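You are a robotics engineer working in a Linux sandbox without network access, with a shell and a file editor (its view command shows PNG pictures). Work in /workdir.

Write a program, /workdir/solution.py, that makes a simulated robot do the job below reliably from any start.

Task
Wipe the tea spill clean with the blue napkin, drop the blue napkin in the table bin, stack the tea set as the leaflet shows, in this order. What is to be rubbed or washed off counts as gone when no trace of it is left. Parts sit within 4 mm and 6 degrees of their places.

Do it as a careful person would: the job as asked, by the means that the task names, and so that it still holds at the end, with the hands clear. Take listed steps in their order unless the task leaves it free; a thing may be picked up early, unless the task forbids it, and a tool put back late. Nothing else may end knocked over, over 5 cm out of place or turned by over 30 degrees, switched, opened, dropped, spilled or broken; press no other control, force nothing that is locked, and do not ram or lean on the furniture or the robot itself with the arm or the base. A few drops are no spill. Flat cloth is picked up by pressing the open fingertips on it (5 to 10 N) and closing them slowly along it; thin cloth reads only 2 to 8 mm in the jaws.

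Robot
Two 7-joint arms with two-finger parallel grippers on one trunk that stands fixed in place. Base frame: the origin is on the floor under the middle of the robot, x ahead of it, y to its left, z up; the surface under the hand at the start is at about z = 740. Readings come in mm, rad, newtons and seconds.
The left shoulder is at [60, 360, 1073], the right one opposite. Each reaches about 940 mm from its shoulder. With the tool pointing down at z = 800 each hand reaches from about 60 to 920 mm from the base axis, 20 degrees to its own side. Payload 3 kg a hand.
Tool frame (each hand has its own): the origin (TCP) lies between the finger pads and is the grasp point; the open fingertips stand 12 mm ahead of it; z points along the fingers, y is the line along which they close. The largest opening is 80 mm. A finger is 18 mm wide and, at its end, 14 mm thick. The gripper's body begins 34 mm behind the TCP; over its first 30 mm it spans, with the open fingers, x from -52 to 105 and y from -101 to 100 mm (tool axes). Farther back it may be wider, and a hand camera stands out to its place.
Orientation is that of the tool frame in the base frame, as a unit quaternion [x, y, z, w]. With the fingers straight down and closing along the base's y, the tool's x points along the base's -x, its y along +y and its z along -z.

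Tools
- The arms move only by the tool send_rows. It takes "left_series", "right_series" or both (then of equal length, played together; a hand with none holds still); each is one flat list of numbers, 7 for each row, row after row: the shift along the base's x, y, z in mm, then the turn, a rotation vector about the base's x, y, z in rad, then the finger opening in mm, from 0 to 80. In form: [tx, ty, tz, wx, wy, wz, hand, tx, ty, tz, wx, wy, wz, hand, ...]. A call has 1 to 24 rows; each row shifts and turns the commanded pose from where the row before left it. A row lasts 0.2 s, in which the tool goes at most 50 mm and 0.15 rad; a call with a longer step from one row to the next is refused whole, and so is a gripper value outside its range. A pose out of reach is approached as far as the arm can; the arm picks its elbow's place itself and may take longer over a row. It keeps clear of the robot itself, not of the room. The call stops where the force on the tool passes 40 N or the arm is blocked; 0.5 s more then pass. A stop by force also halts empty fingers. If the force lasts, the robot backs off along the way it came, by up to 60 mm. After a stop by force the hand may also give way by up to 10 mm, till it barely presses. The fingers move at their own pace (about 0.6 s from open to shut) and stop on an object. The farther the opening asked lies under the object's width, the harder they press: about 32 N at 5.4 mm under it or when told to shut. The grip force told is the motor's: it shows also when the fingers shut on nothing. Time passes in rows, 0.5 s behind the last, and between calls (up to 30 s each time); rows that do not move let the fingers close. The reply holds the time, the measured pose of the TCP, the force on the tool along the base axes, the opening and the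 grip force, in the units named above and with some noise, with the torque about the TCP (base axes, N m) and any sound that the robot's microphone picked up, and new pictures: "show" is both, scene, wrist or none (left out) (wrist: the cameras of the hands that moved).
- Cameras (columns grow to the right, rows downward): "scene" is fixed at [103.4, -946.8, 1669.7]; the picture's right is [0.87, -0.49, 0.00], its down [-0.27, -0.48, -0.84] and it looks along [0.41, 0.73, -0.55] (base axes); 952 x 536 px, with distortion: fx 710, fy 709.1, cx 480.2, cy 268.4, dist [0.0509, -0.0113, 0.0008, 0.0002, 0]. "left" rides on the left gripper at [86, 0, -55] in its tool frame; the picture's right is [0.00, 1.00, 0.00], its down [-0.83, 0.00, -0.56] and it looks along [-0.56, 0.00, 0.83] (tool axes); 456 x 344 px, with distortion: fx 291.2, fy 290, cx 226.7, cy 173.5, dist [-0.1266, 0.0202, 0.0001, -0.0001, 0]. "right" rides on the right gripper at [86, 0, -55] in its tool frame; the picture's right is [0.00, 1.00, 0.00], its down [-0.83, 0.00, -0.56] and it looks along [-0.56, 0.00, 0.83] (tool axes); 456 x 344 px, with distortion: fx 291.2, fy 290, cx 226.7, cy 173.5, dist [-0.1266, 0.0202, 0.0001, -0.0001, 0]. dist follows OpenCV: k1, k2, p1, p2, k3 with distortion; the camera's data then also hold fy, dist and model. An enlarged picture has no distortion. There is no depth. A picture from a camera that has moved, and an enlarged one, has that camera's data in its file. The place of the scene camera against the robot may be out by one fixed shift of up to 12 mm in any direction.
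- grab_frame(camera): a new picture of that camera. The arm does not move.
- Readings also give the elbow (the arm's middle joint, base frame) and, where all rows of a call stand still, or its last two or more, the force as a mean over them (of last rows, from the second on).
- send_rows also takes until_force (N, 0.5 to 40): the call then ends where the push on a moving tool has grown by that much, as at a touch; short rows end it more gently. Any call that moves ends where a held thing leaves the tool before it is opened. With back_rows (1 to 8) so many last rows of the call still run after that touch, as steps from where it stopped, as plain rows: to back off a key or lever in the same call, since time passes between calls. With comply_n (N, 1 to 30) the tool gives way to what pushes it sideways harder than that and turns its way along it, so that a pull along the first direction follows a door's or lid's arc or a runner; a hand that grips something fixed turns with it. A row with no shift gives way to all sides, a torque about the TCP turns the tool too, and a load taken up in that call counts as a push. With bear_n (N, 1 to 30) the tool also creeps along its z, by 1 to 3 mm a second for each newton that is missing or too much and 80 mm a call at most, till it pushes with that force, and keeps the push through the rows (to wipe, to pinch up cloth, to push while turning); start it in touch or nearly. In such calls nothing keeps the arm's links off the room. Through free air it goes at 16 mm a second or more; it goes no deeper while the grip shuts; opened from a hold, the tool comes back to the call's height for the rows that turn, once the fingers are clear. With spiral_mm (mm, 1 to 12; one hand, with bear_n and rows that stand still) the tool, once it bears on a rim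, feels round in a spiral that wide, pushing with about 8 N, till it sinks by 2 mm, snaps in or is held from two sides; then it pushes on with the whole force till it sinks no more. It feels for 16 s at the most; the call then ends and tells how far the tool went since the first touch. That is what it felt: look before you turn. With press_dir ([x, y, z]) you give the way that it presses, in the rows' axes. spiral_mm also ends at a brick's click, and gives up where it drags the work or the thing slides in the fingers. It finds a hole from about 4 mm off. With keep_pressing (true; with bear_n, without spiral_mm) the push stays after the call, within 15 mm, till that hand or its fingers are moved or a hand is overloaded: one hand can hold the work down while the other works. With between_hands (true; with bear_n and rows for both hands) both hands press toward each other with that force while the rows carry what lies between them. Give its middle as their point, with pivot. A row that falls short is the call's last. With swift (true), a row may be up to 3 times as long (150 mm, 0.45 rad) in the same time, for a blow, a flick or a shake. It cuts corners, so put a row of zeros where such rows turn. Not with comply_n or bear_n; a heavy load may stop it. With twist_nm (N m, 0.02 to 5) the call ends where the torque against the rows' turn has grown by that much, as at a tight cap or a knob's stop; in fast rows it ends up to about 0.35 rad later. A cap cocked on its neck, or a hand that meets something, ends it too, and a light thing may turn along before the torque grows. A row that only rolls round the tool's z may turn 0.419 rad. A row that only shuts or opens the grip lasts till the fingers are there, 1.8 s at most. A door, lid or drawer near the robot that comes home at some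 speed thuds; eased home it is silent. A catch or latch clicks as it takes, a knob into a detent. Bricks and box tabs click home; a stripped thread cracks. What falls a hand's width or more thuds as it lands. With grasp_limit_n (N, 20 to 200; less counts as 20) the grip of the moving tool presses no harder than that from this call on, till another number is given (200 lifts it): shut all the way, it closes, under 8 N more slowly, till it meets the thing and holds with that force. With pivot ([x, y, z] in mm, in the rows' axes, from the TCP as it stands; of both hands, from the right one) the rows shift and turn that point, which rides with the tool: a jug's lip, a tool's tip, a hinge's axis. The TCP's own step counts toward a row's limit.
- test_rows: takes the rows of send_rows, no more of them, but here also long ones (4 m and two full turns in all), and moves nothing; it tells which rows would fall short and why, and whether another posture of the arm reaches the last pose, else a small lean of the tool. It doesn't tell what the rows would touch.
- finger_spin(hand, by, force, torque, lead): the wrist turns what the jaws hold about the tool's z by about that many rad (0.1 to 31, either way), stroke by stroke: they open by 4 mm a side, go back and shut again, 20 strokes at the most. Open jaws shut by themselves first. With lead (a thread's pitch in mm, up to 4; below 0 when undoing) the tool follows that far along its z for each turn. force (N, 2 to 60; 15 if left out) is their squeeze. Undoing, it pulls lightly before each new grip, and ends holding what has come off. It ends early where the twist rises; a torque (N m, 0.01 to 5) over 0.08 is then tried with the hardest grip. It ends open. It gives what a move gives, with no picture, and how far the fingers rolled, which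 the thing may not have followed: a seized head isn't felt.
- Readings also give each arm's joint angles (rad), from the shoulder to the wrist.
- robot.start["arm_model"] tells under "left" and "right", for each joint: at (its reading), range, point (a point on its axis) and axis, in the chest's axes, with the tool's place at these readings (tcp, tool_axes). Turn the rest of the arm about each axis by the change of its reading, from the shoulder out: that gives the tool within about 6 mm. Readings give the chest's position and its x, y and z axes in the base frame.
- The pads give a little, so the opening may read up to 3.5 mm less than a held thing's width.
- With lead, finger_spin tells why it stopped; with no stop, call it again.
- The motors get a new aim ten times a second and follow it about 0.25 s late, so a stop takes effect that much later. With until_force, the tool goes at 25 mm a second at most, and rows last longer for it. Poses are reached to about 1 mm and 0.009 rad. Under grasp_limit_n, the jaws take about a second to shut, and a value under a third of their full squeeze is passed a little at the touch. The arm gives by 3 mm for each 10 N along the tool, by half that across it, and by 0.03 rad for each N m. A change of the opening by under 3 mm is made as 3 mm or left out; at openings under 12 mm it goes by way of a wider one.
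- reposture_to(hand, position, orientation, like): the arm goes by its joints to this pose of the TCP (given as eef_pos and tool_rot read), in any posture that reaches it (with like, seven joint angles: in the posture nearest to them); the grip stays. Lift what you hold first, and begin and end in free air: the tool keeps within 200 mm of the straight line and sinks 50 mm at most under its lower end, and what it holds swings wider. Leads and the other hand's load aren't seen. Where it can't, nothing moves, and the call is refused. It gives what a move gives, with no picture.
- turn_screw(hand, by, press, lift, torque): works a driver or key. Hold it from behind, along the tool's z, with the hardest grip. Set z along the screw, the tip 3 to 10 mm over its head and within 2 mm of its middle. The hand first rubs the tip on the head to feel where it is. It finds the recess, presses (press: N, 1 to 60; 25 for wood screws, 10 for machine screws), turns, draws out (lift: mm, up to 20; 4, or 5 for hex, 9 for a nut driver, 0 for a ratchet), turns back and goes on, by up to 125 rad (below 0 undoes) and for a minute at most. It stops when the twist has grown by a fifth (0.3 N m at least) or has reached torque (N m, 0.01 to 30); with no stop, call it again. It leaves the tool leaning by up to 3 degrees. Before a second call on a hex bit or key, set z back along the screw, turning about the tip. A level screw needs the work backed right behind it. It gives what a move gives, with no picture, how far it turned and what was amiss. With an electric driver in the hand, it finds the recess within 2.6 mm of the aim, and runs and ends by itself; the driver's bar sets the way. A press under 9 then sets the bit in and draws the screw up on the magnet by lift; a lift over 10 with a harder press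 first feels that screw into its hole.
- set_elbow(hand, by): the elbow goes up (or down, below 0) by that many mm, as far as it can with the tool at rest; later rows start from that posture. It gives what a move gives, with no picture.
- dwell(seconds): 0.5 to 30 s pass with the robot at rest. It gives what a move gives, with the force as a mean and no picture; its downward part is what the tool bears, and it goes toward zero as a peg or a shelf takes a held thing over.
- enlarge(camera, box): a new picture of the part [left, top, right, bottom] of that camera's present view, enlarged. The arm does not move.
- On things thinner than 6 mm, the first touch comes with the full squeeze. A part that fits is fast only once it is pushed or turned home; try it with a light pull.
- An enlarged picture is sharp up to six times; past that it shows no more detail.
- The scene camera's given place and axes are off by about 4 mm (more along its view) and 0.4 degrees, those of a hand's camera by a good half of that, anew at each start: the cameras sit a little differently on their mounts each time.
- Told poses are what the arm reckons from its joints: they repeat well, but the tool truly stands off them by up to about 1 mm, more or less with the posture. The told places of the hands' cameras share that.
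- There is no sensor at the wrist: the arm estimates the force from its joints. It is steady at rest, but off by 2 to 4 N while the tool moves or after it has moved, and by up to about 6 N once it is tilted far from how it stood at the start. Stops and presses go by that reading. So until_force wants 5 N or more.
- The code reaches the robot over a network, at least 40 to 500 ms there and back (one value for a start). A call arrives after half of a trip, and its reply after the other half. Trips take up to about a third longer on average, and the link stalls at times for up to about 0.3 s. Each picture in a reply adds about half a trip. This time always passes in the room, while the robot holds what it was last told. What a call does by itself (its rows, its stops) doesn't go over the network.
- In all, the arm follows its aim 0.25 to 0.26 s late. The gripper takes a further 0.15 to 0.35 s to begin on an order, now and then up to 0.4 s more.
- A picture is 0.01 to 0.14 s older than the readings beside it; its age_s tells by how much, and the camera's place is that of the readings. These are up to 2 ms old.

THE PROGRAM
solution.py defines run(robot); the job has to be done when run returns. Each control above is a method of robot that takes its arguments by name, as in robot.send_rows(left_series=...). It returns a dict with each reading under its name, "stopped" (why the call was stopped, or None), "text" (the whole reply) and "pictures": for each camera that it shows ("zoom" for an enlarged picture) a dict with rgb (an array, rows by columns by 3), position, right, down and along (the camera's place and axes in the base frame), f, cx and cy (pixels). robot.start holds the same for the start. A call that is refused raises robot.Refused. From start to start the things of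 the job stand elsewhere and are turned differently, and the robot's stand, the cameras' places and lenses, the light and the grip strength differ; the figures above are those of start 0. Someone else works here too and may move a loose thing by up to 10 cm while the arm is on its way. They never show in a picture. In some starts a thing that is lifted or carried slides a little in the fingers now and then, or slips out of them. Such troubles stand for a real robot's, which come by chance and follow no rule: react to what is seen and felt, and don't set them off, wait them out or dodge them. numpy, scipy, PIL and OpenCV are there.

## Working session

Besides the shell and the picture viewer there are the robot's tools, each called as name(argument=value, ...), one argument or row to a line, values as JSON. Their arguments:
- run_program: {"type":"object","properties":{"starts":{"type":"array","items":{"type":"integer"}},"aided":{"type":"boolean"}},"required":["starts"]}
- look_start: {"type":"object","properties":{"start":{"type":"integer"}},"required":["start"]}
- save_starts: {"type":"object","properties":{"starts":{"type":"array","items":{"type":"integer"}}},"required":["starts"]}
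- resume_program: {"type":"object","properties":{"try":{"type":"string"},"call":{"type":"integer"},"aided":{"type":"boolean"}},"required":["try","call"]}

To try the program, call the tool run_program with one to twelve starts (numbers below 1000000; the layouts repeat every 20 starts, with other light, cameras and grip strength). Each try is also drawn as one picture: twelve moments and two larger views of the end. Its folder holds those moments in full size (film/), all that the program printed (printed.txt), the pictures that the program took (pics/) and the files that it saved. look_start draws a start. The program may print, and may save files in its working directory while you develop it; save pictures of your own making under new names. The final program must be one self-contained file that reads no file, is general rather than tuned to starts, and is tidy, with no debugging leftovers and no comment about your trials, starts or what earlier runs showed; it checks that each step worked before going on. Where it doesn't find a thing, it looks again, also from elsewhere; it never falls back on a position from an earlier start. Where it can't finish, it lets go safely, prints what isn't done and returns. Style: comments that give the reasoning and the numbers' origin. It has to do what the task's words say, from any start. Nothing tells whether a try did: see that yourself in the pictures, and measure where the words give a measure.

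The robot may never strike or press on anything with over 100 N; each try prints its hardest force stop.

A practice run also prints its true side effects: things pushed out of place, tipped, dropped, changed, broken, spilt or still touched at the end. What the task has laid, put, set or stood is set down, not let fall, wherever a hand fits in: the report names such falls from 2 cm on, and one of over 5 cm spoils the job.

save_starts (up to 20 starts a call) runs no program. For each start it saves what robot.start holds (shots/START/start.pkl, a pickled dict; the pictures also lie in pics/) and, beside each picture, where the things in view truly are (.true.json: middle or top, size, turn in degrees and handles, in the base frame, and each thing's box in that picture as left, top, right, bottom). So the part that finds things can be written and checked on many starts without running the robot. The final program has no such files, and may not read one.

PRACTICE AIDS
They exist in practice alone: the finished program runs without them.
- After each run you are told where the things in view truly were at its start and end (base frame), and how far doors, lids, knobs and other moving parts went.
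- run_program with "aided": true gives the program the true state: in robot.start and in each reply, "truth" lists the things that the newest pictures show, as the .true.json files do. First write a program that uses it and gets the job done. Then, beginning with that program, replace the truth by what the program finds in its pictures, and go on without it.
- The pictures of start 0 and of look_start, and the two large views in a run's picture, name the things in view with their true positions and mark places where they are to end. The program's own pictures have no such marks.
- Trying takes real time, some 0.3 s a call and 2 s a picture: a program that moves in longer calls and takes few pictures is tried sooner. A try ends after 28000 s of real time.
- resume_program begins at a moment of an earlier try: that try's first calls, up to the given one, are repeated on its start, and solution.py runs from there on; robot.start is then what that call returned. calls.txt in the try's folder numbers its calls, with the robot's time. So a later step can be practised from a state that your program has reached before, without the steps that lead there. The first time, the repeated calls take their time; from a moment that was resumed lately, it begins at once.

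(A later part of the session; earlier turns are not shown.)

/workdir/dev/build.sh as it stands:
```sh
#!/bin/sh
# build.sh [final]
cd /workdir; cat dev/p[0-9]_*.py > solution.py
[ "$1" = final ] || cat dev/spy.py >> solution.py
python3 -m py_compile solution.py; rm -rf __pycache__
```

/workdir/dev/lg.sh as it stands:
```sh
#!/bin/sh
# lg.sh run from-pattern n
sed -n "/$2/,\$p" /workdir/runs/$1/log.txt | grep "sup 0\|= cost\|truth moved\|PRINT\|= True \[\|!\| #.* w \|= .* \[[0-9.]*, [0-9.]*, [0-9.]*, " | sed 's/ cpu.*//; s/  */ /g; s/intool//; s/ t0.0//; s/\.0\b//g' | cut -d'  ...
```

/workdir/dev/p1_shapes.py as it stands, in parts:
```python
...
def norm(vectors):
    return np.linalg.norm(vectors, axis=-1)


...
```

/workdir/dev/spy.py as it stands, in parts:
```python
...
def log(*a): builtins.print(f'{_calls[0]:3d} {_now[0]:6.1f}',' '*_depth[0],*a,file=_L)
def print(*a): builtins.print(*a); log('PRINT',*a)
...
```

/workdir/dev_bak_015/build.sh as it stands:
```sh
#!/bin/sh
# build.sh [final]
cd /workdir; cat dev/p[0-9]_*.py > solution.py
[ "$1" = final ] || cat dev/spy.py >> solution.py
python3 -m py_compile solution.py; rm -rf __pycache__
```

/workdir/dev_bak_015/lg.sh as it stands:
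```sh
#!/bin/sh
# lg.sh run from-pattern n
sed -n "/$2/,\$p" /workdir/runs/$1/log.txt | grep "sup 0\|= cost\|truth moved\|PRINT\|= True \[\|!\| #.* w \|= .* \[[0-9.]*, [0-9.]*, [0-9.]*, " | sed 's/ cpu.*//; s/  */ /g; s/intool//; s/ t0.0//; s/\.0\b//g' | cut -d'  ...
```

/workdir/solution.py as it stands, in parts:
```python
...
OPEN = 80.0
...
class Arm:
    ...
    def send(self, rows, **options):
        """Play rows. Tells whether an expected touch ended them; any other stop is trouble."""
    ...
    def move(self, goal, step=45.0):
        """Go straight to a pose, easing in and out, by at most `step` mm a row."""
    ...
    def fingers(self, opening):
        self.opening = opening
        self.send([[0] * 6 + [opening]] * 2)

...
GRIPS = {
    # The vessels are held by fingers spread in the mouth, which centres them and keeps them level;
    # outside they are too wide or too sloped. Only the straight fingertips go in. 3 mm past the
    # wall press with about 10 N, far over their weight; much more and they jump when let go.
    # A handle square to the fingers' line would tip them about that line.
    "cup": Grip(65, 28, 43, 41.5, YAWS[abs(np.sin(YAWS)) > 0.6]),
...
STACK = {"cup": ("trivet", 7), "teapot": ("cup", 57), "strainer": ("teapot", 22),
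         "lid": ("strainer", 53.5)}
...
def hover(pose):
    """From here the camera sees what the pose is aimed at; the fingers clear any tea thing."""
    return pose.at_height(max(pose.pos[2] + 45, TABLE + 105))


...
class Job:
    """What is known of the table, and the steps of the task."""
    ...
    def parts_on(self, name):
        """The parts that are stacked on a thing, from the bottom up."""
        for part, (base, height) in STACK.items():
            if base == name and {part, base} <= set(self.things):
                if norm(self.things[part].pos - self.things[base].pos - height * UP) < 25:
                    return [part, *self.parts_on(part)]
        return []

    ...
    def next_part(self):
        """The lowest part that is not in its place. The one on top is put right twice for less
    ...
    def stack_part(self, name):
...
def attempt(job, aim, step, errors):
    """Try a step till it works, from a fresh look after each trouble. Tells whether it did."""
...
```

```bash
cd /workdir && for s in 237 238 223 257 262 248 253 254 256 259 255 251; do echo "$s rubs $(grep -c ' rub ' runs/038_start$s/log.txt) aside: $(grep ' set_aside ' runs/038_start$s/log.txt | awk '{print $4}' | tr '\n' ' ') hand_over: $(grep ' hand_over ' runs/038_start$s/log.txt | awk '{print $4}' | tr '\n' ' ') | $(grep ' set_down .* block' runs/038_start$s/log.txt | head -1 | cut -c12- | tr -s ' ')"; done; for s in 248 259 255; do echo == $s; grep -n "^ *cup\[\|PRINT\| take .* cup\|set_down .* cup" runs/038_start$s/log.txt | tr -s ' ' | cut -c1-130 | head -12; done; echo == 254; grep "PRINT\| set_down \| take \|^ *block\[\|hand_over\|stack_part\|= .* \[[0-9.]*, [0-9.]*, [0-9.]*, " runs/038_start254/log.txt | tr -s ' ' | cut -c1-120
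```

```text
237 rubs 1 aside: cup block  hand_over: teapot  |  set_down left block[580. 400. 740.] y173.5 t0.0
238 rubs 1 aside: cup  hand_over:  | 
223 rubs 1 aside: cup  hand_over: teapot  | 
257 rubs 1 aside: cup block  hand_over: teapot  |  set_down left block[580. 400. 740.] y173.4 t0.0
262 rubs 1 aside: cup block  hand_over:  |  set_down left block[600. 180. 740.] y16.7 t0.0
248 rubs 1 aside: cup block  hand_over:  |  set_down left block[600. 260. 740.] y15.8 t0.0
253 rubs 1 aside: cup block  hand_over:  |  set_down left block[600. 240. 740.] y34.3 t0.0
254 rubs 1 aside: cup block  hand_over: strainer strainer teapot  |  set_down left block[640. 340. 740.] y170.6 t0.0
256 rubs 1 aside: cup block  hand_over:  |  set_down left block[720. 240. 740.] y24.0 t0.0
259 rubs 1 aside: cup cup block  hand_over:  |  set_down left block[720. 240. 740.] y10.5 t0.0
255 rubs 1 aside: cup  hand_over:  | 
251 rubs 1 aside: cup  hand_over: cup teapot  | 
== 248
11: cup[604.7 -1.1 740. ] y-29.4 t0.0
25: 25 26.8 take right cup [604.7 -1.1 805. ] y61 l0
35: 36 50.6 set_down right cup[ 600. -240. 740.] y-29.4 t0.0
52: cup[ 600. -240. 740.] y-29.4 t0.0
92: cup[ 600. -240. 740.] y-29.4 t0.0
169:159 304.0 PRINT Trying to put the napkin's block back: stopped in row 5 (left hand): the held thing left the tool; the command
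176: cup[ 600. -240. 740.] y-29.4 t0.0
197:189 352.0 PRINT Trying to put the napkin's block back: stopped in row 7 (left hand): the held thing left the tool; the command
204: cup[ 600. -240. 740.] y-29.4 t0.0
252:237 431.3 take right cup [ 600. -240. 806.1] y91 l7
255:242 439.5 PRINT Trying to stack the tea set: the cup is not where it should be
266: cup[ 576.6 -257.4 740. ] y-30.1 t0.0
== 259
11: cup[583.3 72.6 740. ] y81.6 t0.0
31: 33 42.8 take right cup [583.3 72.6 805. ] y37 l0
34: 37 50.7 PRINT Trying to wipe the spill: the cup is not where it should be
45: cup[570.6 113.2 740. ] y81.7 t0.0
61: 63 91.3 take right cup [570.6 113.2 805. ] y37 l0
71: 74 107.4 set_down right cup[ 580. -400. 740.] y81.7 t0.0
101: cup[ 580.1 -399.5 740. ] y82.2 t0.0
146: cup[ 580.1 -399.5 740. ] y82.2 t0.0
241:238 408.1 take right cup [ 580.1 -399.5 805. ] y-38 l0
251:251 429.6 set_down right cup[747.2 -68.4 745.8] y-88.7 t0.0
388:340 566.4 PRINT Trying to stack the tea set: stopped in row 5 (right hand): the held thing left the tool; the commanded pose i
398: cup[746.6 -67.3 746.9] y-88.1 t0.0
== 255
11: cup[ 629.9 -104. 740. ] y-172.5 t0.0
31: 33 40.4 take right cup [ 629.9 -104. 805. ] y68 l0
34: 37 47.8 PRINT Trying to wipe the spill: the cup is not where it should be
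45: cup[ 659.5 -156.2 740. ] y-171.6 t0.0
114:111 197.1 take right cup [ 659.5 -156.2 806.1] y53 l-7
124:123 214.2 set_down right cup[786.6 -85.1 746.2] y-84.9 t0.0
288:226 368.0 PRINT Done.
== 254
 block[656.5 273.5 740. ] y170.6 t0.0 cpu 6.3
 33 52.0 take right cup [629.4 112.9 805. ] y44 l0
 44 72.8 set_down right cup[ 580. -140. 740.] y88.8 t0.0
 block[656.4 273.5 740. ] y170.6 t0.0
 76 129.4 take left block [656.4 273.5 757. ] y-9 l0
 86 147.9 set_down left block[640. 340. 740.] y170.6 t0.0
 block[640. 340. 740.] y170.6 t0.0
160 316.7 take left block [640. 340. 757.] y-9 l0
170 334.6 set_down left block[656.4 273.5 740. ] y170.6 t0.0
173 343.6 PRINT Trying to put the napkin's block back: stopped in row 24 (left hand): the held thing left the tool; the 
 block[653.2 256.2 740. ] y169.3 t0.0 cpu 1.8
190 372.0 = cup [83.58, 50.62, 84.69, 71.65] cpu 0.0
190 372.0 stack_part cup
197 385.6 = cup [83.83, 50.83, 84.82, 71.65] cpu 0.0
197 385.6 take left cup [ 580. -140. 805.] y-166 l0
210 410.1 set_down left cup[771.9 134.9 745.6] y-86.8 t0.0
223 437.5 = teapot [0.19, 53.2, 84.78, 71.65] cpu 0.0
223 437.5 stack_part teapot
229 445.3 = teapot [0.2, 53.28, 84.82, 71.65] cpu 0.0
229 445.3 take left teapot [703. -56.4 813. ] y-157 l0
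242 469.5 set_down left teapot[772.2 135. 803.4] y-86.8 t0.0
254 495.6 = strainer [0.35, 0.12, 87.49, 71.65] cpu 0.0
254 495.6 stack_part strainer
254 495.6 hand_over strainer
258 504.6 take right strainer [ 800.4 -203.2 801. ] y60 l0
269 525.1 set_down right strainer[580. 80. 740.] y30.0 t0.0
277 544.8 = strainer [0.35, 0.12, 54.33, 56.12] cpu 0.0
277 544.8 stack_part strainer
285 560.2 = strainer [0.35, 0.15, 54.83, 56.51] cpu 0.0
285 560.2 take left strainer [580. 80. 801.] y-75 l0
297 580.3 set_down left strainer[774.6 134.6 825.1] y33.4 t0.0
308 602.1 = teapot [0.35, 1.14, 0.91, 66.49] cpu 0.0
308 602.1 hand_over strainer
309 602.1 take left strainer [777.9 132.6 885.9] y-72 l0
321 621.8 set_down left strainer[580. 80. 740.] y18.4 t0.0
329 640.4 = teapot [0.35, 1.14, 55.41, 56.61] cpu 0.0
329 640.4 hand_over teapot
330 640.4 take left teapot [778.2 132. 876.9] y-74 l0
342 660.1 set_down left teapot[ 660. -100. 740.] y-88.6 t0.0
350 678.5 = teapot [0.35, 67.23, 50.63, 56.61] cpu 0.0
350 678.5 stack_part teapot
356 686.6 = cup [1.24, 67.15, 50.51, 56.5] cpu 0.0
356 686.6 = cup [1.24, 67.15, 50.51, 56.5] cpu 0.0
356 686.6 stack_part cup
362 694.7 = cup [1.22, 67.11, 50.39, 56.45] cpu 0.0
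362 694.7 take left cup [778.9 132.2 811.8] y-43 l0
374 714.3 set_down left cup[773.9 135.1 745.9] y-86.8 t0.0
385 732.0 = teapot [0.12, 67.19, 50.41, 56.47] cpu 0.0
385 732.0 stack_part teapot
391 740.2 = teapot [0.15, 67.18, 50.55, 56.52] cpu 0.0
391 740.2 take left teapot [ 660. -100. 813.] y-74 l0
403 760.5 set_down left teapot[774.7 134.5 803.8] y-86.8 t0.0
414 780.4 = strainer [0.15, 0.27, 54.9, 56.54] cpu 0.0
414 780.4 stack_part strainer
420 788.5 = strainer [0.15, 0.31, 54.91, 56.55] cpu 0.0
420 788.5 take left strainer [580. 80. 801.] y-87 l0
432 809.0 set_down left strainer[775. 134.5 825.2] y33.3 t0.0
443 830.6 = lid [0.15, 0.22, 0.48, 66.39] cpu 0.0
443 830.6 stack_part lid
449 838.8 = lid [0.15, 0.28, 0.54, 66.49] cpu 0.0
449 838.8 take left lid [598. -6.4 771.5] y-75 l0
460 858.7 PRINT Trying to stack the tea set: stopped in row 7 (left hand): the held thing left the tool; the commanded p
 block[653.2 256.2 740. ] y169.3 t0.0
477 885.6 = lid [0.15, 0.28, 0.54, 70.11] cpu 0.0
477 885.6 stack_part lid
484 899.1 = lid [0.15, 0.31, 0.56, 70.06] cpu 0.0
484 899.1 take left lid [571.8 0.9 771.5] y-75 l0
496 919.6 PRINT Trying to stack the tea set: the lid has slid too far in the fingers to be carried
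496 919.6 set_down left lid[572.8 0.3 739.3] y0.0 t0.0
 block[653.2 256.2 740. ] y169.3 t0.0
518 959.7 = lid [0.15, 0.31, 0.56, 70.04] cpu 0.0
518 959.7 stack_part lid
525 972.7 = lid [0.15, 0.3, 0.57, 70.03] cpu 0.0
525 972.7 take left lid [572.8 0.3 770.8] y-75 l0
537 993.1 set_down left lid[774.8 135.4 878.6] y18.2 t0.0
548 1011.4 = [0.15, 0.26, 0.55, 0.32] cpu 0.0
551 1019.3 PRINT Done.
```

```bash
cd /workdir && for s in 238 251; do echo == $s; dev/lg.sh 038_start$s "stack_part teapot" 60 | tail -36; done
```

```text
== 238
= True teapot[ 708. -251.8 739.1] y83.9 sup 0.88
= 0.40 #27 teapot[ 707.8 -251.4 831.9] y84.3 t0.5 w 26.2
= 0.29 #28 teapot[757.6 -13.8 833.1] y-91.3 t0.3 w 26.2
= True teapot[759.6 -11.5 803.4] y-91.5 sup 0.84
= True cup[759.6 -12.4 746.3] y-91.8 sup 0.59
= True trivet[759. -12.1 740.1] y-1.6 sup 0.81
= strainer [0.25, 0.23, 80.09, 48.11]
= cost 2.6 right [ 546.9 -236.6 802.1] y30 l7 -> [759. -12.1 887.5] y43 l7 
= True teapot[760.1 -8.7 803.8] y-91.6 sup 0.79
= True cup[760. -9.4 747.7] y-91.5 sup 0.62
= True trivet[759.5 -8.1 740.8] y-1.6 sup 0.73
= strainer [0.35, 0.26, 80.9, 48.76]
= True strainer[ 545.3 -237.8 739.3] y0 sup 0.87
= 0.00 #32 strainer[ 544.8 -238. 897.9] y-0 t0.1 w 16.1
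= 0.00 #33 strainer[760. -8. 898.6] y13.4 t0.2 w 16.1
= True strainer[758.9 -7.5 825.7] y13.4 sup 0.86
= True teapot[759.8 -8.5 803.7] y-91.6 sup 0.77
= True cup[759.5 -9.3 748. ] y-91.3 sup 0.59
= True trivet[759. -8. 740.5] y-1.8 sup 0.73
= lid [0.37, 0.37, 0.14, 59.85]
= cost 0.6 right [ 597.9 -117.4 772.6] y75 l7 -> [759. -8. 911.8] y73 l7 
= True strainer[758.3 -8. 825.8] y13.4 sup 0.87
= True teapot[758.8 -9.6 805.3] y-91.5 sup 0.72
= False cup[759.5 -9.3 748. ] y-91.3 sup 0.45
= True trivet[758.2 -8.2 740.4] y-1.5 sup 0.76
= lid [0.37, 0.39, 0.41, 59.72]
= True lid[ 595. -118.5 740.3] y0 sup 0.82
= 0.00 #37 lid[ 595. -118.8 908.3] y0 w 16.4
= 0.00 #38 lid[759. -8.1 907.9] y-1.9 t0.2 w 16.4
= True lid[756.6 -7.5 879.9] y-1.8 sup 0.77
= False strainer[758.3 -8. 825.8] y13.4 sup 0.47
= True teapot[758.1 -9. 806.9] y-91.9 sup 0.69
= False cup[758.7 -9.5 747.9] y-91.3 sup 0.41
= True trivet[758.2 -7.9 740.4] y-1.5 sup 0.75
= [0.37, 0.53, 0.76, 0.43]
PRINT Done.
== 251
= True teapot[597. 103.7 739.6] y125.1 sup 0.87
= -0.40 #31 teapot[598.1 106. 832.5] y125.5 t1.6 w 25.6
= 0.88 #32 teapot[786.9 99.5 832.7] y-97.7 t1.7 w 25.6
= True teapot[787.8 97.1 803.8] y-98.2 sup 0.85
= True cup[787.7 98.3 746.8] y-97 sup 0.59
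= True trivet[788.3 97. 740.6] y82.1 sup 0.71
= strainer [0.41, 0.12, 87.92, 52.75]
= cost 2.7 left [ 612.5 -195.3 802.1] y-75 l7 -> [788.3 97. 887.9] y-53 l7 
= True teapot[786.3 97.9 803.3] y-98.5 sup 0.82
= False cup[787.7 98.3 746.8] y-97 sup 0.27
= True trivet[785.8 98.4 740.2] y81.7 sup 0.74
= strainer [0.41, 0.28, 87.88, 52.44]
= True strainer[ 610.6 -194.5 739.2] y0 sup 0.89
= 0.00 #36 strainer[ 610.8 -194.8 897.7] y0 w 15.8
= 0.00 #37 strainer[785.9 98.3 897.2] y22 t0.2 w 15.8
= True strainer[785.3 97.4 825.1] y22.1 sup 0.87
= True teapot[786.2 98.3 804.1] y-98.7 sup 0.71
= False cup[785.2 99.7 746.3] y-97 sup 0.40
= True trivet[786.2 98.6 740.3] y81.7 sup 0.75
= lid [0.41, 0.26, 0.46, 62.85]
= cost 0.4 left [612.2 -19.3 771.5] y-90 l0 -> [785.9 98.2 910.1] y-68 l0 
= True strainer[784.7 98.1 825.4] y22.1 sup 0.87
= True teapot[785.7 99.1 805.3] y-98.3 sup 0.78
= False cup[785.7 99.9 746.4] y-97 sup 0.32
= True trivet[785.8 99.5 740.5] y81.8 sup 0.76
= lid [0.41, 0.44, 0.64, 62.86]
= True lid[609.9 -17.3 739.7] y0 sup 0.84
= 0.00 #41 lid[609.9 -17.6 907.3] y0 w 16.6
= 0.00 #42 lid[785.4 98.7 907.3] y21.8 t0.1 w 16.6
= True lid[783.8 98. 879.3] y21.7 sup 0.77
= True strainer[783.8 99. 825.3] y22.1 sup 0.60
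= True teapot[785.4 99.4 805.4] y-98.4 sup 0.76
= False cup[785.2 100.7 746.6] y-97 sup 0.34
= True trivet[785.7 99.6 740.4] y81.8 sup 0.79
= [0.41, 0.49, 0.71, 0.61]
PRINT Done.
```

```bash
cd /workdir && awk '$1>=278 && $1<=308' runs/038_start254/log.txt | tr -s ' ' | cut -c1-150 | sed 's/cpu.*//' | head -70; cat > tmp/bias.py <<'EOF'
import re,glob,numpy as np
np.set_printoptions(precision=2,suppress=True,linewidth=200)
V=lambda s:np.array(s.split(),float)
out={}
for f in sorted(glob.glob('/workdir/runs/*/log.txt')):
    if int(f.split('/')[-2][:3])<20: continue
    L=open(f).read().split('\n')
    for i,l in enumerate(L):
        m=re.search(r'set_down (\w+) (\w+)\[([^\]]*)\]',l)
        if not m or V(m[3])[2]<744: continue
        name=m[2]; goal=V(m[3]); blk='\n'.join(L[i:i+45]).split(' review ')
        if len(blk)<2 or 'PRINT' in blk[0]: continue
        plan=[x for x in L[:i] if '= cost' in x][-1]; yaw,lean=map(float,re.findall(r'y(-?\d+) l(-?\d+)',plan)[-1])
        held=re.findall(r'#\d+ \w+\[([^\]]*)\]',blk[0]); low=re.findall(r'= (?:True|False) \[([^\]]*)\] F\[([^\]]*)\]',blk[0])
        got=re.search(r'= True '+name+r'\[([^\]]*)\]',blk[1]); tri=re.search(r'= True trivet\[([^\]]*)\]',blk[1])
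        if not(got and low): continue
        R=np.array([[np.cos(np.radians(yaw)),np.sin(np.radians(yaw))],[-np.sin(np.radians(yaw)),np.cos(np.radians(yaw))]])
        out.setdefault((name,m[1]),[]).append(np.r_[(V(held[-1])-goal)[:2],(V(low[-1][0])-goal)[:2],(V(got[1])-goal)[:2],R@(V(got[1])-goal)[:2],V(low[-1][1].replace(',',' '))])
print('held-goal, tcp_end-goal, result-goal, same in tool yaw axes, force')
for k,v in sorted(out.items()): print(k,len(v),'\n mean',np.mean(v,0),'\n sd  ',np.std(v,0))
EOF
python tmp/bias.py
```

```text
281 553.1 = cost 2.1 left [580. 80. 801.] y-75 l0 -> [772.2 135.1 886.2] y-72 l0 
284 560.2 review left
285 560.2 measure #43 teapot
285 560.2 = True teapot[774. 134.6 803.1] y-87.0 t0.0 sup 0.83 
285 560.2 measure #43 cup 4
285 560.2 = False cup[771. 135.6 746.4] y-86.4 t0.0 sup 0.23 
285 560.2 measure #43 trivet 4
285 560.2 = True trivet[774.6 134.6 739.5] y3.2 t0.0 sup 0.79 
285 560.2 next_part
285 560.2 = strainer [0.35, 0.15, 54.83, 56.51] 
285 560.2 take left strainer [580. 80. 801.] y-75 l0
290 568.4 measure #44 strainer
290 568.4 = True strainer[581.1 78.6 738.8] y30.0 t0.0 sup 0.89 
293 573.7 lower 799.82 4
294 576.0 = False [580.7 78.3 800.1] F[-1.6, 0.5, 1.7] 
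295 577.7 = w 16.0 intool [-0.2 0. 61.4] 
295 577.7 lift left strainer[774.6 134.6 825.1] y33.4 t0.0
296 580.3 . w 16.0 0.1 z 958.3 F [-0.6, 2.0, -0.9]
296 580.3 see_load left
297 580.3 = 0.00 #45 strainer[580.6 78.2 896.9] y30.0 t0.2 w 16.0 
297 580.3 set_down left strainer[774.6 134.6 825.1] y33.4 t0.0
298 583.8 . w 16.0 0.0 z 958.3 F [-2.6, 1.8, 1.2]
299 584.9 . w 16.1 0.1 z 958.3 F [-2.2, 1.4, 1.5]
299 584.9 see_load left
300 584.9 = 0.00 #46 strainer[774.7 134.5 896.9] y33.4 t0.1 w 16.1 
301 587.3 . w 16.1 0.1 z 958.3 F [-2.4, 1.4, 1.4]
302 588.4 . w 16.1 0.1 z 959.3 F [-1.6, 1.5, -0.1]
302 588.4 lower 894.51 3
303 593.9 . w 16.1 0.0 z 894.6 F [0.0, 1.0, 0.6]
303 593.9 = False [774.3 134.9 894.6] F[0.0, 1.0, 0.6] 
303 593.9 lower 885.51 1.50
304 596.2 . w 16.1 0.1 z 886.0 F [0.1, 0.2, 2.7]
304 596.2 = False [774.1 134.8 886. ] F[0.1, 0.2, 2.7] 
304 596.2 let_go left
307 602.1 review left
308 602.1 measure #47 strainer
308 602.1 = True strainer[777.9 132.6 824.9] y33.4 t0.0 sup 0.88 
308 602.1 measure #47 teapot 4
308 602.1 = True teapot[778.2 132. 803.9] y-88.6 t0.0 sup 0.66 
308 602.1 measure #47 cup 4
308 602.1 = False cup[773.4 135.1 746. ] y-86.4 t0.0 sup 0.35 
308 602.1 measure #47 trivet 4
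308 602.1 = True trivet[775. 134.8 739.7] y3.3 t0.0 sup 0.81 
308 602.1 next_part
308 602.1 = teapot [0.35, 1.14, 0.91, 66.49] 
308 602.1 hand_over strainer
308 602.1 free_spots strainer[777.9 132.6 824.9] y33.4 t0.0 (600, 0, 740.00)
308 602.1 = [508] 
308 602.1 shift strainer <filter object at 0x7f807986c2e0> (left, right)
308 602.1 choose [2314]
held-goal, tcp_end-goal, result-goal, same in tool yaw axes, force
('cup', 'left') 19 
 mean [-0.2   0.    0.41 -0.09  0.08 -0.29  0.15 -0.26 -0.07  0.08  0.21] 
 sd   [0.95 1.55 1.09 0.77 0.45 0.99 0.49 0.97 0.94 0.69 1.23]
('cup', 'right') 17 
 mean [ 0.22 -0.15 -0.04  0.67  0.16  0.04  0.14 -0.03 -0.06  0.17  0.29] 
 sd   [1.4  1.35 1.33 0.99 0.42 0.52 0.38 0.55 1.14 0.84 1.97]
('lid', 'left') 21 
 mean [ 0.08 -0.07  0.15  0.02  0.28 -0.17  0.11  0.2  -0.05  0.27  2.78] 
 sd   [0.27 0.46 0.45 0.41 0.94 0.51 0.42 1.01 1.01 0.94 1.28]
('lid', 'right') 15 
 mean [ 0.2   0.05  0.21  0.06  0.07  0.07  0.1  -0.07 -0.63 -0.14  3.87] 
 sd   [0.44 0.54 0.48 0.45 0.84 0.51 0.47 0.86 1.2  0.75 1.29]
('strainer', 'left') 18 
 mean [ 0.06 -0.21  0.13  0.01  0.52 -0.07  0.34  0.37  0.03 -0.06  2.11] 
 sd   [0.41 0.48 0.52 0.59 1.17 0.71 0.79 1.13 0.9  0.85 1.73]
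('strainer', 'right') 18 
 mean [ 0.36 -0.14 -0.14  0.01 -0.19 -0.03 -0.1   0.06  0.07  0.09  1.34] 
 sd   [0.42 0.43 0.51 0.37 0.98 0.58 0.65 0.95 1.26 1.22 1.11]
('teapot', 'left') 18 
 mean [ 0.22  0.15  0.03 -0.46  0.28 -0.06  0.05  0.27 -0.41 -0.06 -1.5 ] 
 sd   [0.87 1.66 1.28 1.13 0.62 0.44 0.62 0.44 0.91 1.11 1.23]
('teapot', 'right') 18 
 mean [-0.05 -0.26  0.09  0.27  0.37  0.04  0.13 -0.3   0.17 -0.01 -1.29] 
 sd   [1.23 1.31 1.42 1.02 0.4  0.59 0.5  0.54 1.08 1.11 1.31]
```

```bash
cd /workdir && dev/build.sh final && cp solution.py tmp/final_v4.py && dev/build.sh && cat >> solution.py <<'EOF'

_var=[0]
def _let_go(self,arm):
    name=arm.held.name; grip,arm.load=GRIPS[name],None
    log('let_go variant',_var[0])
    if _var[0]==2: arm.send([[0,0,1,0,0,0,arm.opening]])
    if _var[0] and name in('lid','strainer'):
        for o in {'lid':(14.5,17.5),'strainer':(14.5,)}[name]:
            arm.fingers(o); log('   eased',o,arm.width,arm.reading[arm.name+'_grasp_force'])
    arm.fingers(grip.enter); arm.move(hover(arm.pose),15); arm.fingers(OPEN)
Job.let_go=_let_go
def _run(robot):
    job=Job(robot); err=(Trouble,robot.Refused)
    def upto(name):
        while job.next_part() in list(STACK)[:list(STACK).index(name)+1]:
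            n=job.next_part()
            if job.parts_on(n): raise SystemExit
            job.stack_part(n)
    try:
        for name in('strainer','lid'):
            _var[0]=0; attempt(job,'x',lambda:upto(name),err)
            for k in range(1,9):
                _var[0]=k%3; attempt(job,'x',lambda:job.stack_part(name),err)
    except SystemExit: print('stack shifted')
EOF
sed -i "s/if int(f.split('\/')\[-2\]\[:3\])<20: continue/if not f.split('\/')[-2].startswith(sys.argv[1]): continue/; s/^import re,glob/import sys,re,glob/; s/out.setdefault((name,m\[1\])/out.setdefault((name,re.search(r'variant (\\\\d)',blk[0])[1])/" tmp/bias.py; grep -n "setdefault\|argv" tmp/bias.py | cut -c1-120
```

```text
6:    if not f.split('/')[-2].startswith(sys.argv[1]): continue
18:        out.setdefault((name,re.search(r'variant (\d)',blk[0])[1]),[]).append(np.r_[(V(held[-1])-goal)[:2],(V(low[-1]
```

run_program(
  starts=[220,224,226,238,251,234,227,230],
  aided=true,
)

```text
start 220: the program ran to its end; ended at 790 s after 605 calls; force stops 0; side effects: none; picture: runs/039_start220/film.png
truly, at the start (base frame, mm): blue napkin middle [645.0, 265.0, 759.0], its own corners [[590.0, 317.0, 750.0], [590.0, 212.0, 752.0], [700.0, 212.0, 751.0], [700.0, 318.0, 751.0]], 100% lying open; tea spill middle [630.0, 125.0, 740.0], turned 0.0 degrees; square trivet middle [785.0, 57.0, 743.0], turned -95.0 degrees; tea cup middle [609.0, 20.0, 773.0], turned 61.0 degrees; teapot middle [774.0, -150.0, 777.0], turned -5.0 degrees; tea strainer middle [712.0, -309.0, 771.0], turned -23.0 degrees; teapot lid middle [554.0, -153.0, 756.0], turned 137.0 degrees; table bin middle [881.0, 285.0, 790.0], turned 1.0 degrees
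truly, at the end (base frame, mm): square trivet middle [785.0, 57.0, 743.0], turned -95.0 degrees; tea cup middle [784.0, 41.0, 780.0], turned -96.0 degrees; teapot middle [785.0, 59.0, 841.0], turned -96.0 degrees; tea strainer middle [784.0, 57.0, 857.0], turned 1.0 degrees; teapot lid middle [784.0, 58.0, 897.0], turned 161.0 degrees; leaflet middle [1005.0, -101.0, 873.0], turned -93.0 degrees; table bin middle [881.0, 285.0, 790.0], turned 1.0 degrees

start 224: the program ran to its end; ended at 525 s after 357 calls; force stops 0; side effects: none; picture: runs/039_start224/film.png
truly, at the start (base frame, mm): blue napkin middle [645.0, 265.0, 759.0], its own corners [[590.0, 317.0, 750.0], [590.0, 212.0, 752.0], [700.0, 212.0, 751.0], [700.0, 318.0, 751.0]], 100% lying open; tea spill middle [630.0, 125.0, 740.0], turned 0.0 degrees; square trivet middle [783.0, 15.0, 743.0], turned -93.0 degrees; tea cup middle [607.0, 18.0, 773.0], turned -55.0 degrees; teapot middle [780.0, -174.0, 777.0], turned -102.0 degrees; tea strainer middle [588.0, -304.0, 771.0], turned 51.0 degrees; teapot lid middle [603.0, -133.0, 756.0], turned -36.0 degrees
truly, at the end (base frame, mm): square trivet middle [783.0, 14.0, 743.0], turned -93.0 degrees; tea cup middle [787.0, -7.0, 780.0], turned -88.0 degrees; teapot middle [786.0, 13.0, 841.0], turned -87.0 degrees; tea strainer middle [786.0, 12.0, 857.0], turned 71.0 degrees; teapot lid middle [603.0, -133.0, 756.0], turned -36.0 degrees; leaflet middle [995.0, -111.0, 873.0], turned -87.0 degrees; table bin middle [946.0, 239.0, 790.0], turned -1.0 degrees
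stack shifted

start 226: the program ran to its end; ended at 794 s after 603 calls; force stops 0; side effects: none; picture: runs/039_start226/film.png
truly, at the start (base frame, mm): blue napkin middle [645.0, 265.0, 759.0], its own corners [[590.0, 317.0, 750.0], [590.0, 212.0, 752.0], [700.0, 212.0, 751.0], [700.0, 318.0, 751.0]], 100% lying open; tea spill middle [630.0, 125.0, 740.0], turned 0.0 degrees; table bin top [883.0, 277.0, 744.0], turned 6.0 degrees; square trivet middle [782.0, 47.0, 743.0], turned -96.0 degrees; tea cup middle [597.0, 73.0, 773.0], turned -42.0 degrees; teapot middle [737.0, -183.0, 777.0], turned -93.0 degrees; tea strainer middle [598.0, -249.0, 771.0], turned -46.0 degrees; teapot lid middle [605.0, -104.0, 756.0], turned -30.0 degrees; table bin middle [883.0, 277.0, 790.0], turned 6.0 degrees
truly, at the end (base frame, mm): blue napkin middle [645.0, 265.0, 759.0], its own corners [[590.0, 317.0, 750.0], [590.0, 212.0, 752.0], [700.0, 212.0, 751.0], [700.0, 318.0, 751.0]], 100% lying open; tea spill middle [630.0, 125.0, 740.0], turned 0.0 degrees; square trivet middle [782.0, 47.0, 743.0], turned -96.0 degrees; tea cup middle [780.0, 30.0, 780.0], turned -96.0 degrees; teapot middle [781.0, 48.0, 841.0], turned -97.0 degrees; tea strainer middle [779.0, 47.0, 857.0], turned -27.0 degrees; teapot lid middle [779.0, 47.0, 897.0], turned -7.0 degrees; leaflet middle [996.0, -73.0, 873.0], turned -89.0 degrees; table bin middle [883.0, 277.0, 790.0], turned 6.0 degrees

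start 238: the program ran to its end; ended at 549 s after 394 calls; force stops 0; side effects: none; picture: runs/039_start238/film.png
truly, at the start (base frame, mm): blue napkin middle [645.0, 265.0, 759.0], its own corners [[590.0, 317.0, 750.0], [590.0, 212.0, 752.0], [700.0, 212.0, 751.0], [700.0, 318.0, 751.0]], 100% lying open; tea spill middle [630.0, 125.0, 740.0], turned 0.0 degrees; square trivet middle [761.0, -10.0, 743.0], turned -92.0 degrees; tea cup middle [599.0, 5.0, 773.0], turned 125.0 degrees; teapot middle [708.0, -254.0, 777.0], turned 84.0 degrees; tea strainer middle [546.0, -239.0, 771.0], turned 56.0 degrees; teapot lid middle [597.0, -119.0, 756.0], turned -10.0 degrees
truly, at the end (base frame, mm): blue napkin middle [645.0, 265.0, 759.0], its own corners [[590.0, 317.0, 750.0], [590.0, 212.0, 752.0], [700.0, 212.0, 751.0], [700.0, 318.0, 751.0]], 100% lying open; tea spill middle [630.0, 125.0, 740.0], turned 0.0 degrees; square trivet middle [761.0, -10.0, 743.0], turned -92.0 degrees; tea cup middle [761.0, -27.0, 780.0], turned -92.0 degrees; teapot middle [760.0, -8.0, 841.0], turned -92.0 degrees; tea strainer middle [759.0, -9.0, 857.0], turned 71.0 degrees; teapot lid middle [759.0, -8.0, 897.0], turned -12.0 degrees; leaflet middle [1002.0, -56.0, 873.0], turned -89.0 degrees; table bin middle [924.0, 274.0, 790.0], turned 5.0 degrees
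stack shifted

start 251: the program ran to its end; ended at 870 s after 664 calls; force stops 0; side effects: none; picture: runs/039_start251/film.png
truly, at the start (base frame, mm): blue napkin middle [771.0, 269.0, 759.0], its own corners [[755.0, 343.0, 750.0], [696.0, 256.0, 752.0], [787.0, 195.0, 751.0], [846.0, 282.0, 751.0]], 100% lying open; tea spill middle [630.0, 225.0, 740.0], turned 0.0 degrees; table bin top [946.0, 371.0, 744.0], turned -8.0 degrees; square trivet middle [789.0, 98.0, 743.0], turned -98.0 degrees; tea cup middle [606.0, 140.0, 773.0], turned -30.0 degrees; teapot middle [778.0, -112.0, 777.0], turned 125.0 degrees; tea strainer middle [613.0, -196.0, 771.0], turned 158.0 degrees; teapot lid middle [612.0, -19.0, 756.0], turned -8.0 degrees
truly, at the end (base frame, mm): blue napkin middle [771.0, 269.0, 759.0], its own corners [[755.0, 343.0, 750.0], [696.0, 256.0, 752.0], [787.0, 195.0, 751.0], [846.0, 282.0, 751.0]], 100% lying open; table bin top [946.0, 371.0, 744.0], turned -8.0 degrees; square trivet middle [789.0, 98.0, 743.0], turned -98.0 degrees; tea cup middle [787.0, 81.0, 780.0], turned -97.0 degrees; teapot middle [788.0, 99.0, 841.0], turned -98.0 degrees; tea strainer middle [786.0, 99.0, 857.0], turned -177.0 degrees; teapot lid middle [786.0, 100.0, 897.0], turned 29.0 degrees; leaflet middle [994.0, 1.0, 873.0], turned -89.0 degrees; table bin middle [946.0, 371.0, 790.0], turned -8.0 degrees
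Trying to x: the strainer is not where it should be

start 234: the program ran to its end; ended at 5518 s after 4051 calls; force stops 0; side effects: none; picture: runs/039_start234/film.png
truly, at the start (base frame, mm): blue napkin middle [656.0, 274.0, 759.0], its own corners [[610.0, 334.0, 750.0], [594.0, 230.0, 752.0], [702.0, 213.0, 751.0], [719.0, 317.0, 751.0]], 100% lying open; tea spill middle [630.0, 225.0, 740.0], turned 0.0 degrees; square trivet middle [773.0, 135.0, 743.0], turned -87.0 degrees; tea cup middle [630.0, 130.0, 773.0], turned 89.0 degrees; teapot middle [704.0, -57.0, 777.0], turned 98.0 degrees; tea strainer middle [802.0, -202.0, 771.0], turned -10.0 degrees; teapot lid middle [598.0, -6.0, 756.0], turned -1.0 degrees; napkin rest middle [656.0, 274.0, 751.0], turned -99.0 degrees
truly, at the end (base frame, mm): blue napkin middle [656.0, 274.0, 759.0], its own corners [[610.0, 334.0, 750.0], [594.0, 230.0, 752.0], [702.0, 213.0, 750.0], [719.0, 317.0, 751.0]], 100% lying open; tea spill middle [630.0, 225.0, 740.0], turned 0.0 degrees; table bin top [839.0, 354.0, 744.0], turned -25.0 degrees; square trivet middle [774.0, 135.0, 743.0], turned -87.0 degrees; tea cup middle [781.0, 117.0, 780.0], turned -87.0 degrees; teapot middle [780.0, 135.0, 841.0], turned -88.0 degrees; tea strainer middle [788.0, 135.0, 896.0], turned 51.0 degrees; teapot lid middle [598.0, -6.0, 756.0], turned -1.0 degrees; blue caddy lid middle [840.0, -510.0, 747.0], turned 0.0 degrees; white caddy lid middle [840.0, -430.0, 747.0], turned 0.0 degrees
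ee the strainer
Trying to x: can't see the strainer
Trying to x: can't see the strainer
Trying to x: can't see the strainer
Trying to x: can't see the strainer
Trying to x: can't see the strainer
Trying to x: can't see the strainer
Trying to x: can't see the strainer
Trying to x: can't see the strainer
Trying to x: can't see the strainer
Trying to x: can't see the strainer
Trying to x: can't see the strainer
Trying to x: can't see the strainer
Trying to x: can't see the strainer
Trying to x: can't see the strainer
Trying to x: can't see the strainer
Trying to x: can't see the strainer
Trying to x: can't see the strainer
Trying to x: can't see the strainer
Trying to x: can't see the strainer
Trying to x: can't see the strainer
Trying to x: can't see the strainer
Trying to x: can't see the strainer
Trying to x: can't see the strainer
Trying to x: can't see the strainer
Trying to x: can't see the strainer
Trying to x: can't see the strainer
Trying to x: can't see the strainer
Trying to x: can't see the strainer
Trying to x: can't see the strainer
Trying to x: can't see the strainer
Trying to x: can't see the strainer
Trying to x: can't see the strainer
Trying to x: can't see the strainer
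Trying to x: can't see the strainer
Trying to x: can't see the strainer
Trying to x: can't see the strainer
Trying to x: can't see the strainer
Trying to x: can't see the strainer
Trying to x: can't see the strainer
Trying to x: can't see the strainer
Trying to x: can't see the strainer
Trying to x: can't see the strainer
Trying to x: can't see the strainer
Trying to x: can't see the strainer
Trying to x: can't see the strainer
Trying to x: can't see the strainer
Trying to x: can't see the strainer
Trying to x: can't see the strainer
Trying to x: can't see the strainer
Trying to x: can't see the strainer
Trying to x: can't see the strainer
Trying to x: can't see the strainer
Trying to x: can't see the strainer
Trying to x: can't see the strainer
Trying to x: can't see the strainer
Trying to x: can't see the strainer
Trying to x: can't see the strainer
Trying to x: can't see the strainer
Trying to x: can't see the strainer
Trying to x: can't see the strainer
Trying to x: can't see the strainer
Trying to x: can't see the strainer
Trying to x: can't see the strainer
Trying to x: can't see the strainer
Trying to x: can't see the strainer
Trying to x: can't see the strainer
Trying to x: can't see the strainer
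Trying to x: can't see the strainer
Trying to x: can't see the strainer

start 227: the program ran to its end; ended at 405 s after 307 calls; force stops 1, the hardest at 43 N; side effects: none; picture: runs/039_start227/film.png
truly, at the start (base frame, mm): blue napkin middle [645.0, 265.0, 759.0], its own corners [[590.0, 317.0, 750.0], [590.0, 212.0, 752.0], [700.0, 212.0, 751.0], [700.0, 318.0, 751.0]], 100% lying open; tea spill middle [630.0, 125.0, 740.0], turned 0.0 degrees; square trivet middle [790.0, 9.0, 743.0], turned -91.0 degrees; tea cup middle [611.0, 67.0, 773.0], turned 115.0 degrees; teapot middle [754.0, -289.0, 777.0], turned 119.0 degrees; tea strainer middle [603.0, -298.0, 771.0], turned 32.0 degrees; teapot lid middle [642.0, -131.0, 756.0], turned 6.0 degrees
truly, at the end (base frame, mm): blue napkin middle [645.0, 265.0, 759.0], its own corners [[590.0, 317.0, 750.0], [590.0, 212.0, 752.0], [700.0, 212.0, 751.0], [700.0, 318.0, 751.0]], 100% lying open; tea spill middle [630.0, 125.0, 740.0], turned 0.0 degrees; square trivet middle [790.0, 9.0, 743.0], turned -91.0 degrees; tea cup middle [791.0, -9.0, 780.0], turned -89.0 degrees; teapot middle [790.0, 11.0, 841.0], turned -84.0 degrees; tea strainer middle [791.0, 10.0, 857.0], turned 44.0 degrees; teapot lid middle [642.0, -131.0, 756.0], turned 6.0 degrees; leaflet middle [994.0, -53.0, 873.0], turned -90.0 degrees; table bin middle [855.0, 280.0, 790.0], turned 2.0 degrees
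Trying to x: stopped in row 1 (left hand): the force on the tool passed its limit at 43 N (the readings are from after the stop); the commanded pose is now the measured one
stack shifted

start 230: the program ran to its end; ended at 852 s after 670 calls; force stops 0; side effects: none; picture: runs/039_start230/film.png
truly, at the start (base frame, mm): blue napkin middle [645.0, 365.0, 759.0], its own corners [[590.0, 417.0, 750.0], [590.0, 312.0, 752.0], [700.0, 312.0, 751.0], [700.0, 418.0, 751.0]], 100% lying open; tea spill middle [630.0, 225.0, 740.0], turned 0.0 degrees; table bin top [841.0, 368.0, 744.0], turned -6.0 degrees; square trivet middle [796.0, 151.0, 743.0], turned -94.0 degrees; tea cup middle [602.0, 34.0, 773.0], turned 104.0 degrees; teapot middle [744.0, -144.0, 777.0], turned -126.0 degrees; tea strainer middle [599.0, -112.0, 771.0], turned -22.0 degrees; teapot lid middle [601.0, -214.0, 756.0], turned 173.0 degrees
truly, at the end (base frame, mm): blue napkin middle [645.0, 365.0, 759.0], its own corners [[590.0, 417.0, 750.0], [590.0, 312.0, 752.0], [700.0, 312.0, 751.0], [700.0, 418.0, 751.0]], 100% lying open; tea spill middle [630.0, 225.0, 740.0], turned 0.0 degrees; table bin top [841.0, 368.0, 744.0], turned -6.0 degrees; square trivet middle [796.0, 151.0, 743.0], turned -94.0 degrees; tea cup middle [794.0, 134.0, 780.0], turned -94.0 degrees; teapot middle [797.0, 152.0, 841.0], turned -94.0 degrees; tea strainer middle [797.0, 152.0, 857.0], turned 6.0 degrees; teapot lid middle [796.0, 152.0, 897.0], turned -160.0 degrees; leaflet middle [998.0, 17.0, 873.0], turned -91.0 degrees; table bin middle [841.0, 368.0, 790.0], turned -6.0 degrees
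Trying to x: the cup is not where it should be
```

```bash
cd /workdir && python tmp/bias.py 039 | cut -c1-75 | awk 'NR==1||/\(/{print;next}{print $1,$(NF-5),$(NF-4),$(NF-3),$(NF-2),$(NF-1),$NF}' >/dev/null; python - <<'EOF'
import sys; sys.argv=['x','039']
import io,contextlib
with contextlib.redirect_stdout(io.StringIO()): exec(open('/workdir/tmp/bias.py').read())
for k,v in sorted(out.items()):
    v=np.array(v); print(k,len(v),'sd across/closing',v[:,6:8].std(0),'largest',np.sort(np.linalg.norm(v[:,6:8],axis=1))[-4:])
EOF
f(){ tr -s ' ' | sed 's/cpu.*//; s/\.0\b//g' | grep -v "measure #\|next_part\|see_load" | cut -c1-165; }
echo ==227; n=$(grep -n PRINT runs/039_start227/log.txt | head -1 | cut -d: -f1); sed -n "$((n-22)),$((n+3))p" runs/039_start227/log.txt | f
echo ==234; n=$(grep -n PRINT runs/039_start234/log.txt | head -1 | cut -d: -f1); sed -n "$((n-22)),$((n+14))p" runs/039_start234/log.txt | f
echo ==224; grep "= True teapot\|variant\|truth moved\|eased" runs/039_start224/log.txt | f | cut -c1-140 | tail -22
```

```text
('cup', '0') 8 sd across/closing [0.62 0.39] largest [0.81 0.81 1.03 1.12]
('lid', '0') 13 sd across/closing [0.44 0.81] largest [1.13 1.2  1.3  1.36]
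('lid', '1') 12 sd across/closing [0.46 0.91] largest [1.26 1.3  1.43 1.58]
('lid', '2') 12 sd across/closing [0.62 0.76] largest [1.13 1.2  1.21 1.84]
('strainer', '0') 21 sd across/closing [0.7  0.83] largest [1.61 1.9  1.98 2.11]
('strainer', '1') 20 sd across/closing [0.65 0.66] largest [1.27 1.33 1.43 1.98]
('strainer', '2') 19 sd across/closing [0.98 0.98] largest [1.82 1.92 1.94 4.  ]
('teapot', '0') 8 sd across/closing [0.61 0.54] largest [0.92 0.98 1.32 1.42]
==227
180 252.7 choose [494]
181 252.7 = cost 6.3 left [790.4 11.1 887.4] y-46 l14 -> [788.7 11.5 888.3] y-46 l14 
185 258.1 review left
186 258.1 = True strainer[790.7 11.1 824.2] y13.6 t0 sup 0.83 true [791. 9.] z[826, 888] yaw 45 tilt 0 
186 258.1 = True teapot[789.3 10.8 803.3] y-92.1 t0 sup 0.71 true [790. 8.] z[804, 878] yaw -91 tilt 0 
186 258.1 = False cup[787.2 11.9 745.8] y-90.6 t0 sup 0.44 true [789.3 9. ] z[747, 813] yaw -91 tilt 0 
186 258.1 = True trivet[789. 11.6 739.2] y-1.4 t0 sup 0.67 true [790. 9.] z[740, 747] yaw -91 tilt 0 
186 258.1 = lid [0.41, 0.34, 0.51, 61.68] 
186 258.1 take left strainer [790.4 11.1 887.4] y-46 l14
191 263.1 = True strainer[790.6 11.1 824.3] y13.6 t0 sup 0.84 true [791. 9.] z[826, 888] yaw 45 tilt 0 
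194 266.9 lower 887.50 4
195 269.1 = False [790.3 11.4 887.5] F[0.9, 0.1, 2.5] 
196 270.4 = w 16.3 intool [14.8 -0. 61.8] 
196 270.4 lift left strainer[789. 11.6 825.3] y13.6 t0
197 271 . w 16.3 0.1 z 887.8 F [0.8, -0.2, 3.6]
197 271 ! send_rows stops so far: 1, the hardest at 43 N stopped in row 1 (left hand): the force on the tool passed its limit at 43 N (the readings are from after th
197 271 PRINT Trying to x: stopped in row 1 (left hand): the force on the tool passed its limit at 43 N (the readings are from after the stop); the commanded pose is
197 271 make_safe
197 271 put_down left
197 271 set_down left strainer[790.6 11.1 824.3] y13.6 t0
==234
163 232.1 . w 13.6 0 z 961 F [1, 1.9, -0.4]
164 232.9 . w 13.6 0 z 960.1 F [-0.3, 0.3, -0.9]
164 232.9 lower 896.50 3
165 235.7 . w 13.8 0 z 935.4 F [0.3, 0.3, 2.2]
165 235.7 = True [772.9 134.6 935.4] F[0.3, 0.3, 2.2] 
166 237.1 . w 13.8 0.1 z 959.7 F [1.7, 1.3, -1.7]
167 237.1 = 0.00 #29 strainer[772.2 133.7 898.5] y33.7 t0 w 13.8 true [774. 133.] z[898, 966] yaw 25 tilt 5 
168 238.6 . w 13.8 0 z 960.2 F [1.7, 1.6, -1.8]
169 239.3 . w 13.8 0.2 z 961.5 F [1.3, 1.2, -1.9]
169 239.3 lower 896.50 3
170 242.2 . w 14 0.1 z 935.6 F [1.8, 1.9, -0.4]
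170 242.2 = True [773.3 133.8 935.6] F[1.8, 1.9, -0.4] 
171 243.6 . w 14 0.1 z 960.1 F [-0.2, 2.1, -0.6]
172 243.6 = 0.00 #30 strainer[773.2 134.6 898.9] y33.6 t0.4 w 14 true [775. 134.] z[898, 967] yaw 25 tilt 5 
173 245 . w 14 0 z 959.9 F [0.1, -0.1, -0.7]
174 245.8 . w 14 0 z 961 F [0.6, 0.9, 0.2]
174 245.8 lower 896.50 3
175 248.8 . w 14 0.1 z 935.7 F [0, 0.9, 0.6]
175 248.8 = True [773.1 133.6 935.7] F[0, 0.9, 0.6] 
176 250.2 . w 14.2 0 z 959.7 F [0.9, 1.5, -0.4]
176 250.2 PRINT Trying to x: the strainer does not go down into its place
176 250.2 make_safe
176 250.2 put_down left
176 250.2 set_down left strainer[773.5 135.3 826.4] y33.7 t0
177 251.3 . w 14.2 0 z 960.5 F [0.7, 0.9, -1.3]
178 252.1 . w 14.2 0 z 960.5 F [0.4, 0.5, -1.3]
179 252.1 = 3.81 #31 strainer[775.5 133. 895.5] y33.6 t0.9 w 14.2 true [774. 135.] z[899, 968] yaw 26 tilt 5 
180 253.6 . w 14.2 0.1 z 960.8 F [0.5, 1.6, -1.8]
181 254.3 . w 14.2 0 z 960.6 F [0.8, 2.2, -1.8]
181 254.3 lower 899.45 3
182 257.3 . w 14.4 0 z 936.1 F [1.7, 1.9, -1]
182 257.3 = True [771.4 136. 936.1] F[1.7, 1.9, -1] 
183 258.7 . w 14.4 0 z 959.6 F [0.6, 1.8, -1.5]
==224
206 310.4 = True teapot[783.8 14.8 804.2] y-93.4 t0 sup 0.75 true [783.9 15. ] z[804, 878] yaw -93 tilt 0 
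212 317 = True teapot[783.6 14.6 804.1] y-93.4 t0 sup 0.75 true [783.9 15. ] z[804, 878] yaw -93 tilt 0 
231 346.1 let_go variant 1
232 348.2 eased 14.5 14.2 0
236 353.4 = True teapot[782.8 14.5 804.3] y-93.4 t0 sup 0.78 true [782.9 15. ] z[804, 878] yaw -93 tilt 0 
242 360.2 = True teapot[782.3 14.9 804.2] y-93.3 t0 sup 0.78 true [782.9 15. ] z[804, 878] yaw -93 tilt 0 
261 389.1 let_go variant 2
263 391.5 eased 14.5 14.5 0.1
267 397.2 = True teapot[782.8 14.9 804.2] y-93.4 t0 sup 0.78 true [782.9 15. ] z[804, 878] yaw -93 tilt 0 
273 403.9 = True teapot[782.9 14.7 804.3] y-93.5 t0 sup 0.78 true [782.9 15. ] z[804, 878] yaw -93 tilt 0 
292 432.7 let_go variant 0
296 438.5 = True teapot[783.1 14.5 804.2] y-93.5 t0 sup 0.77 true [782.9 15. ] z[804, 878] yaw -93 tilt 0 
302 445 = True teapot[782.9 14.5 804.4] y-93.5 t0 sup 0.74 true [782.9 15. ] z[804, 878] yaw -93 tilt 0 
321 473.5 let_go variant 1
322 475.9 eased 14.5 14.5 0.1
326 481 = True teapot[782.8 14.5 804.2] y-93.4 t0 sup 0.79 true [782.9 15. ] z[804, 878] yaw -93 tilt 0 
332 487.7 = True teapot[782.9 14.5 804.2] y-93.5 t0 sup 0.75 true [782.9 15. ] z[804, 878] yaw -93 tilt 0 
351 516.8 let_go variant 2
353 519.3 truth moved tea cup [782, -3, 780] -> [787, -7, 780] -88 0
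353 519.3 truth moved teapot [783, 17, 841] -> [786, 13, 841] -87 0
353 519.3 eased 14.5 13.9 0
357 525 = True teapot[786.4 10.5 803.5] y-87.2 t0 sup 0.74 true [786.1 11. ] z[804, 878] yaw -87 tilt 0 
```

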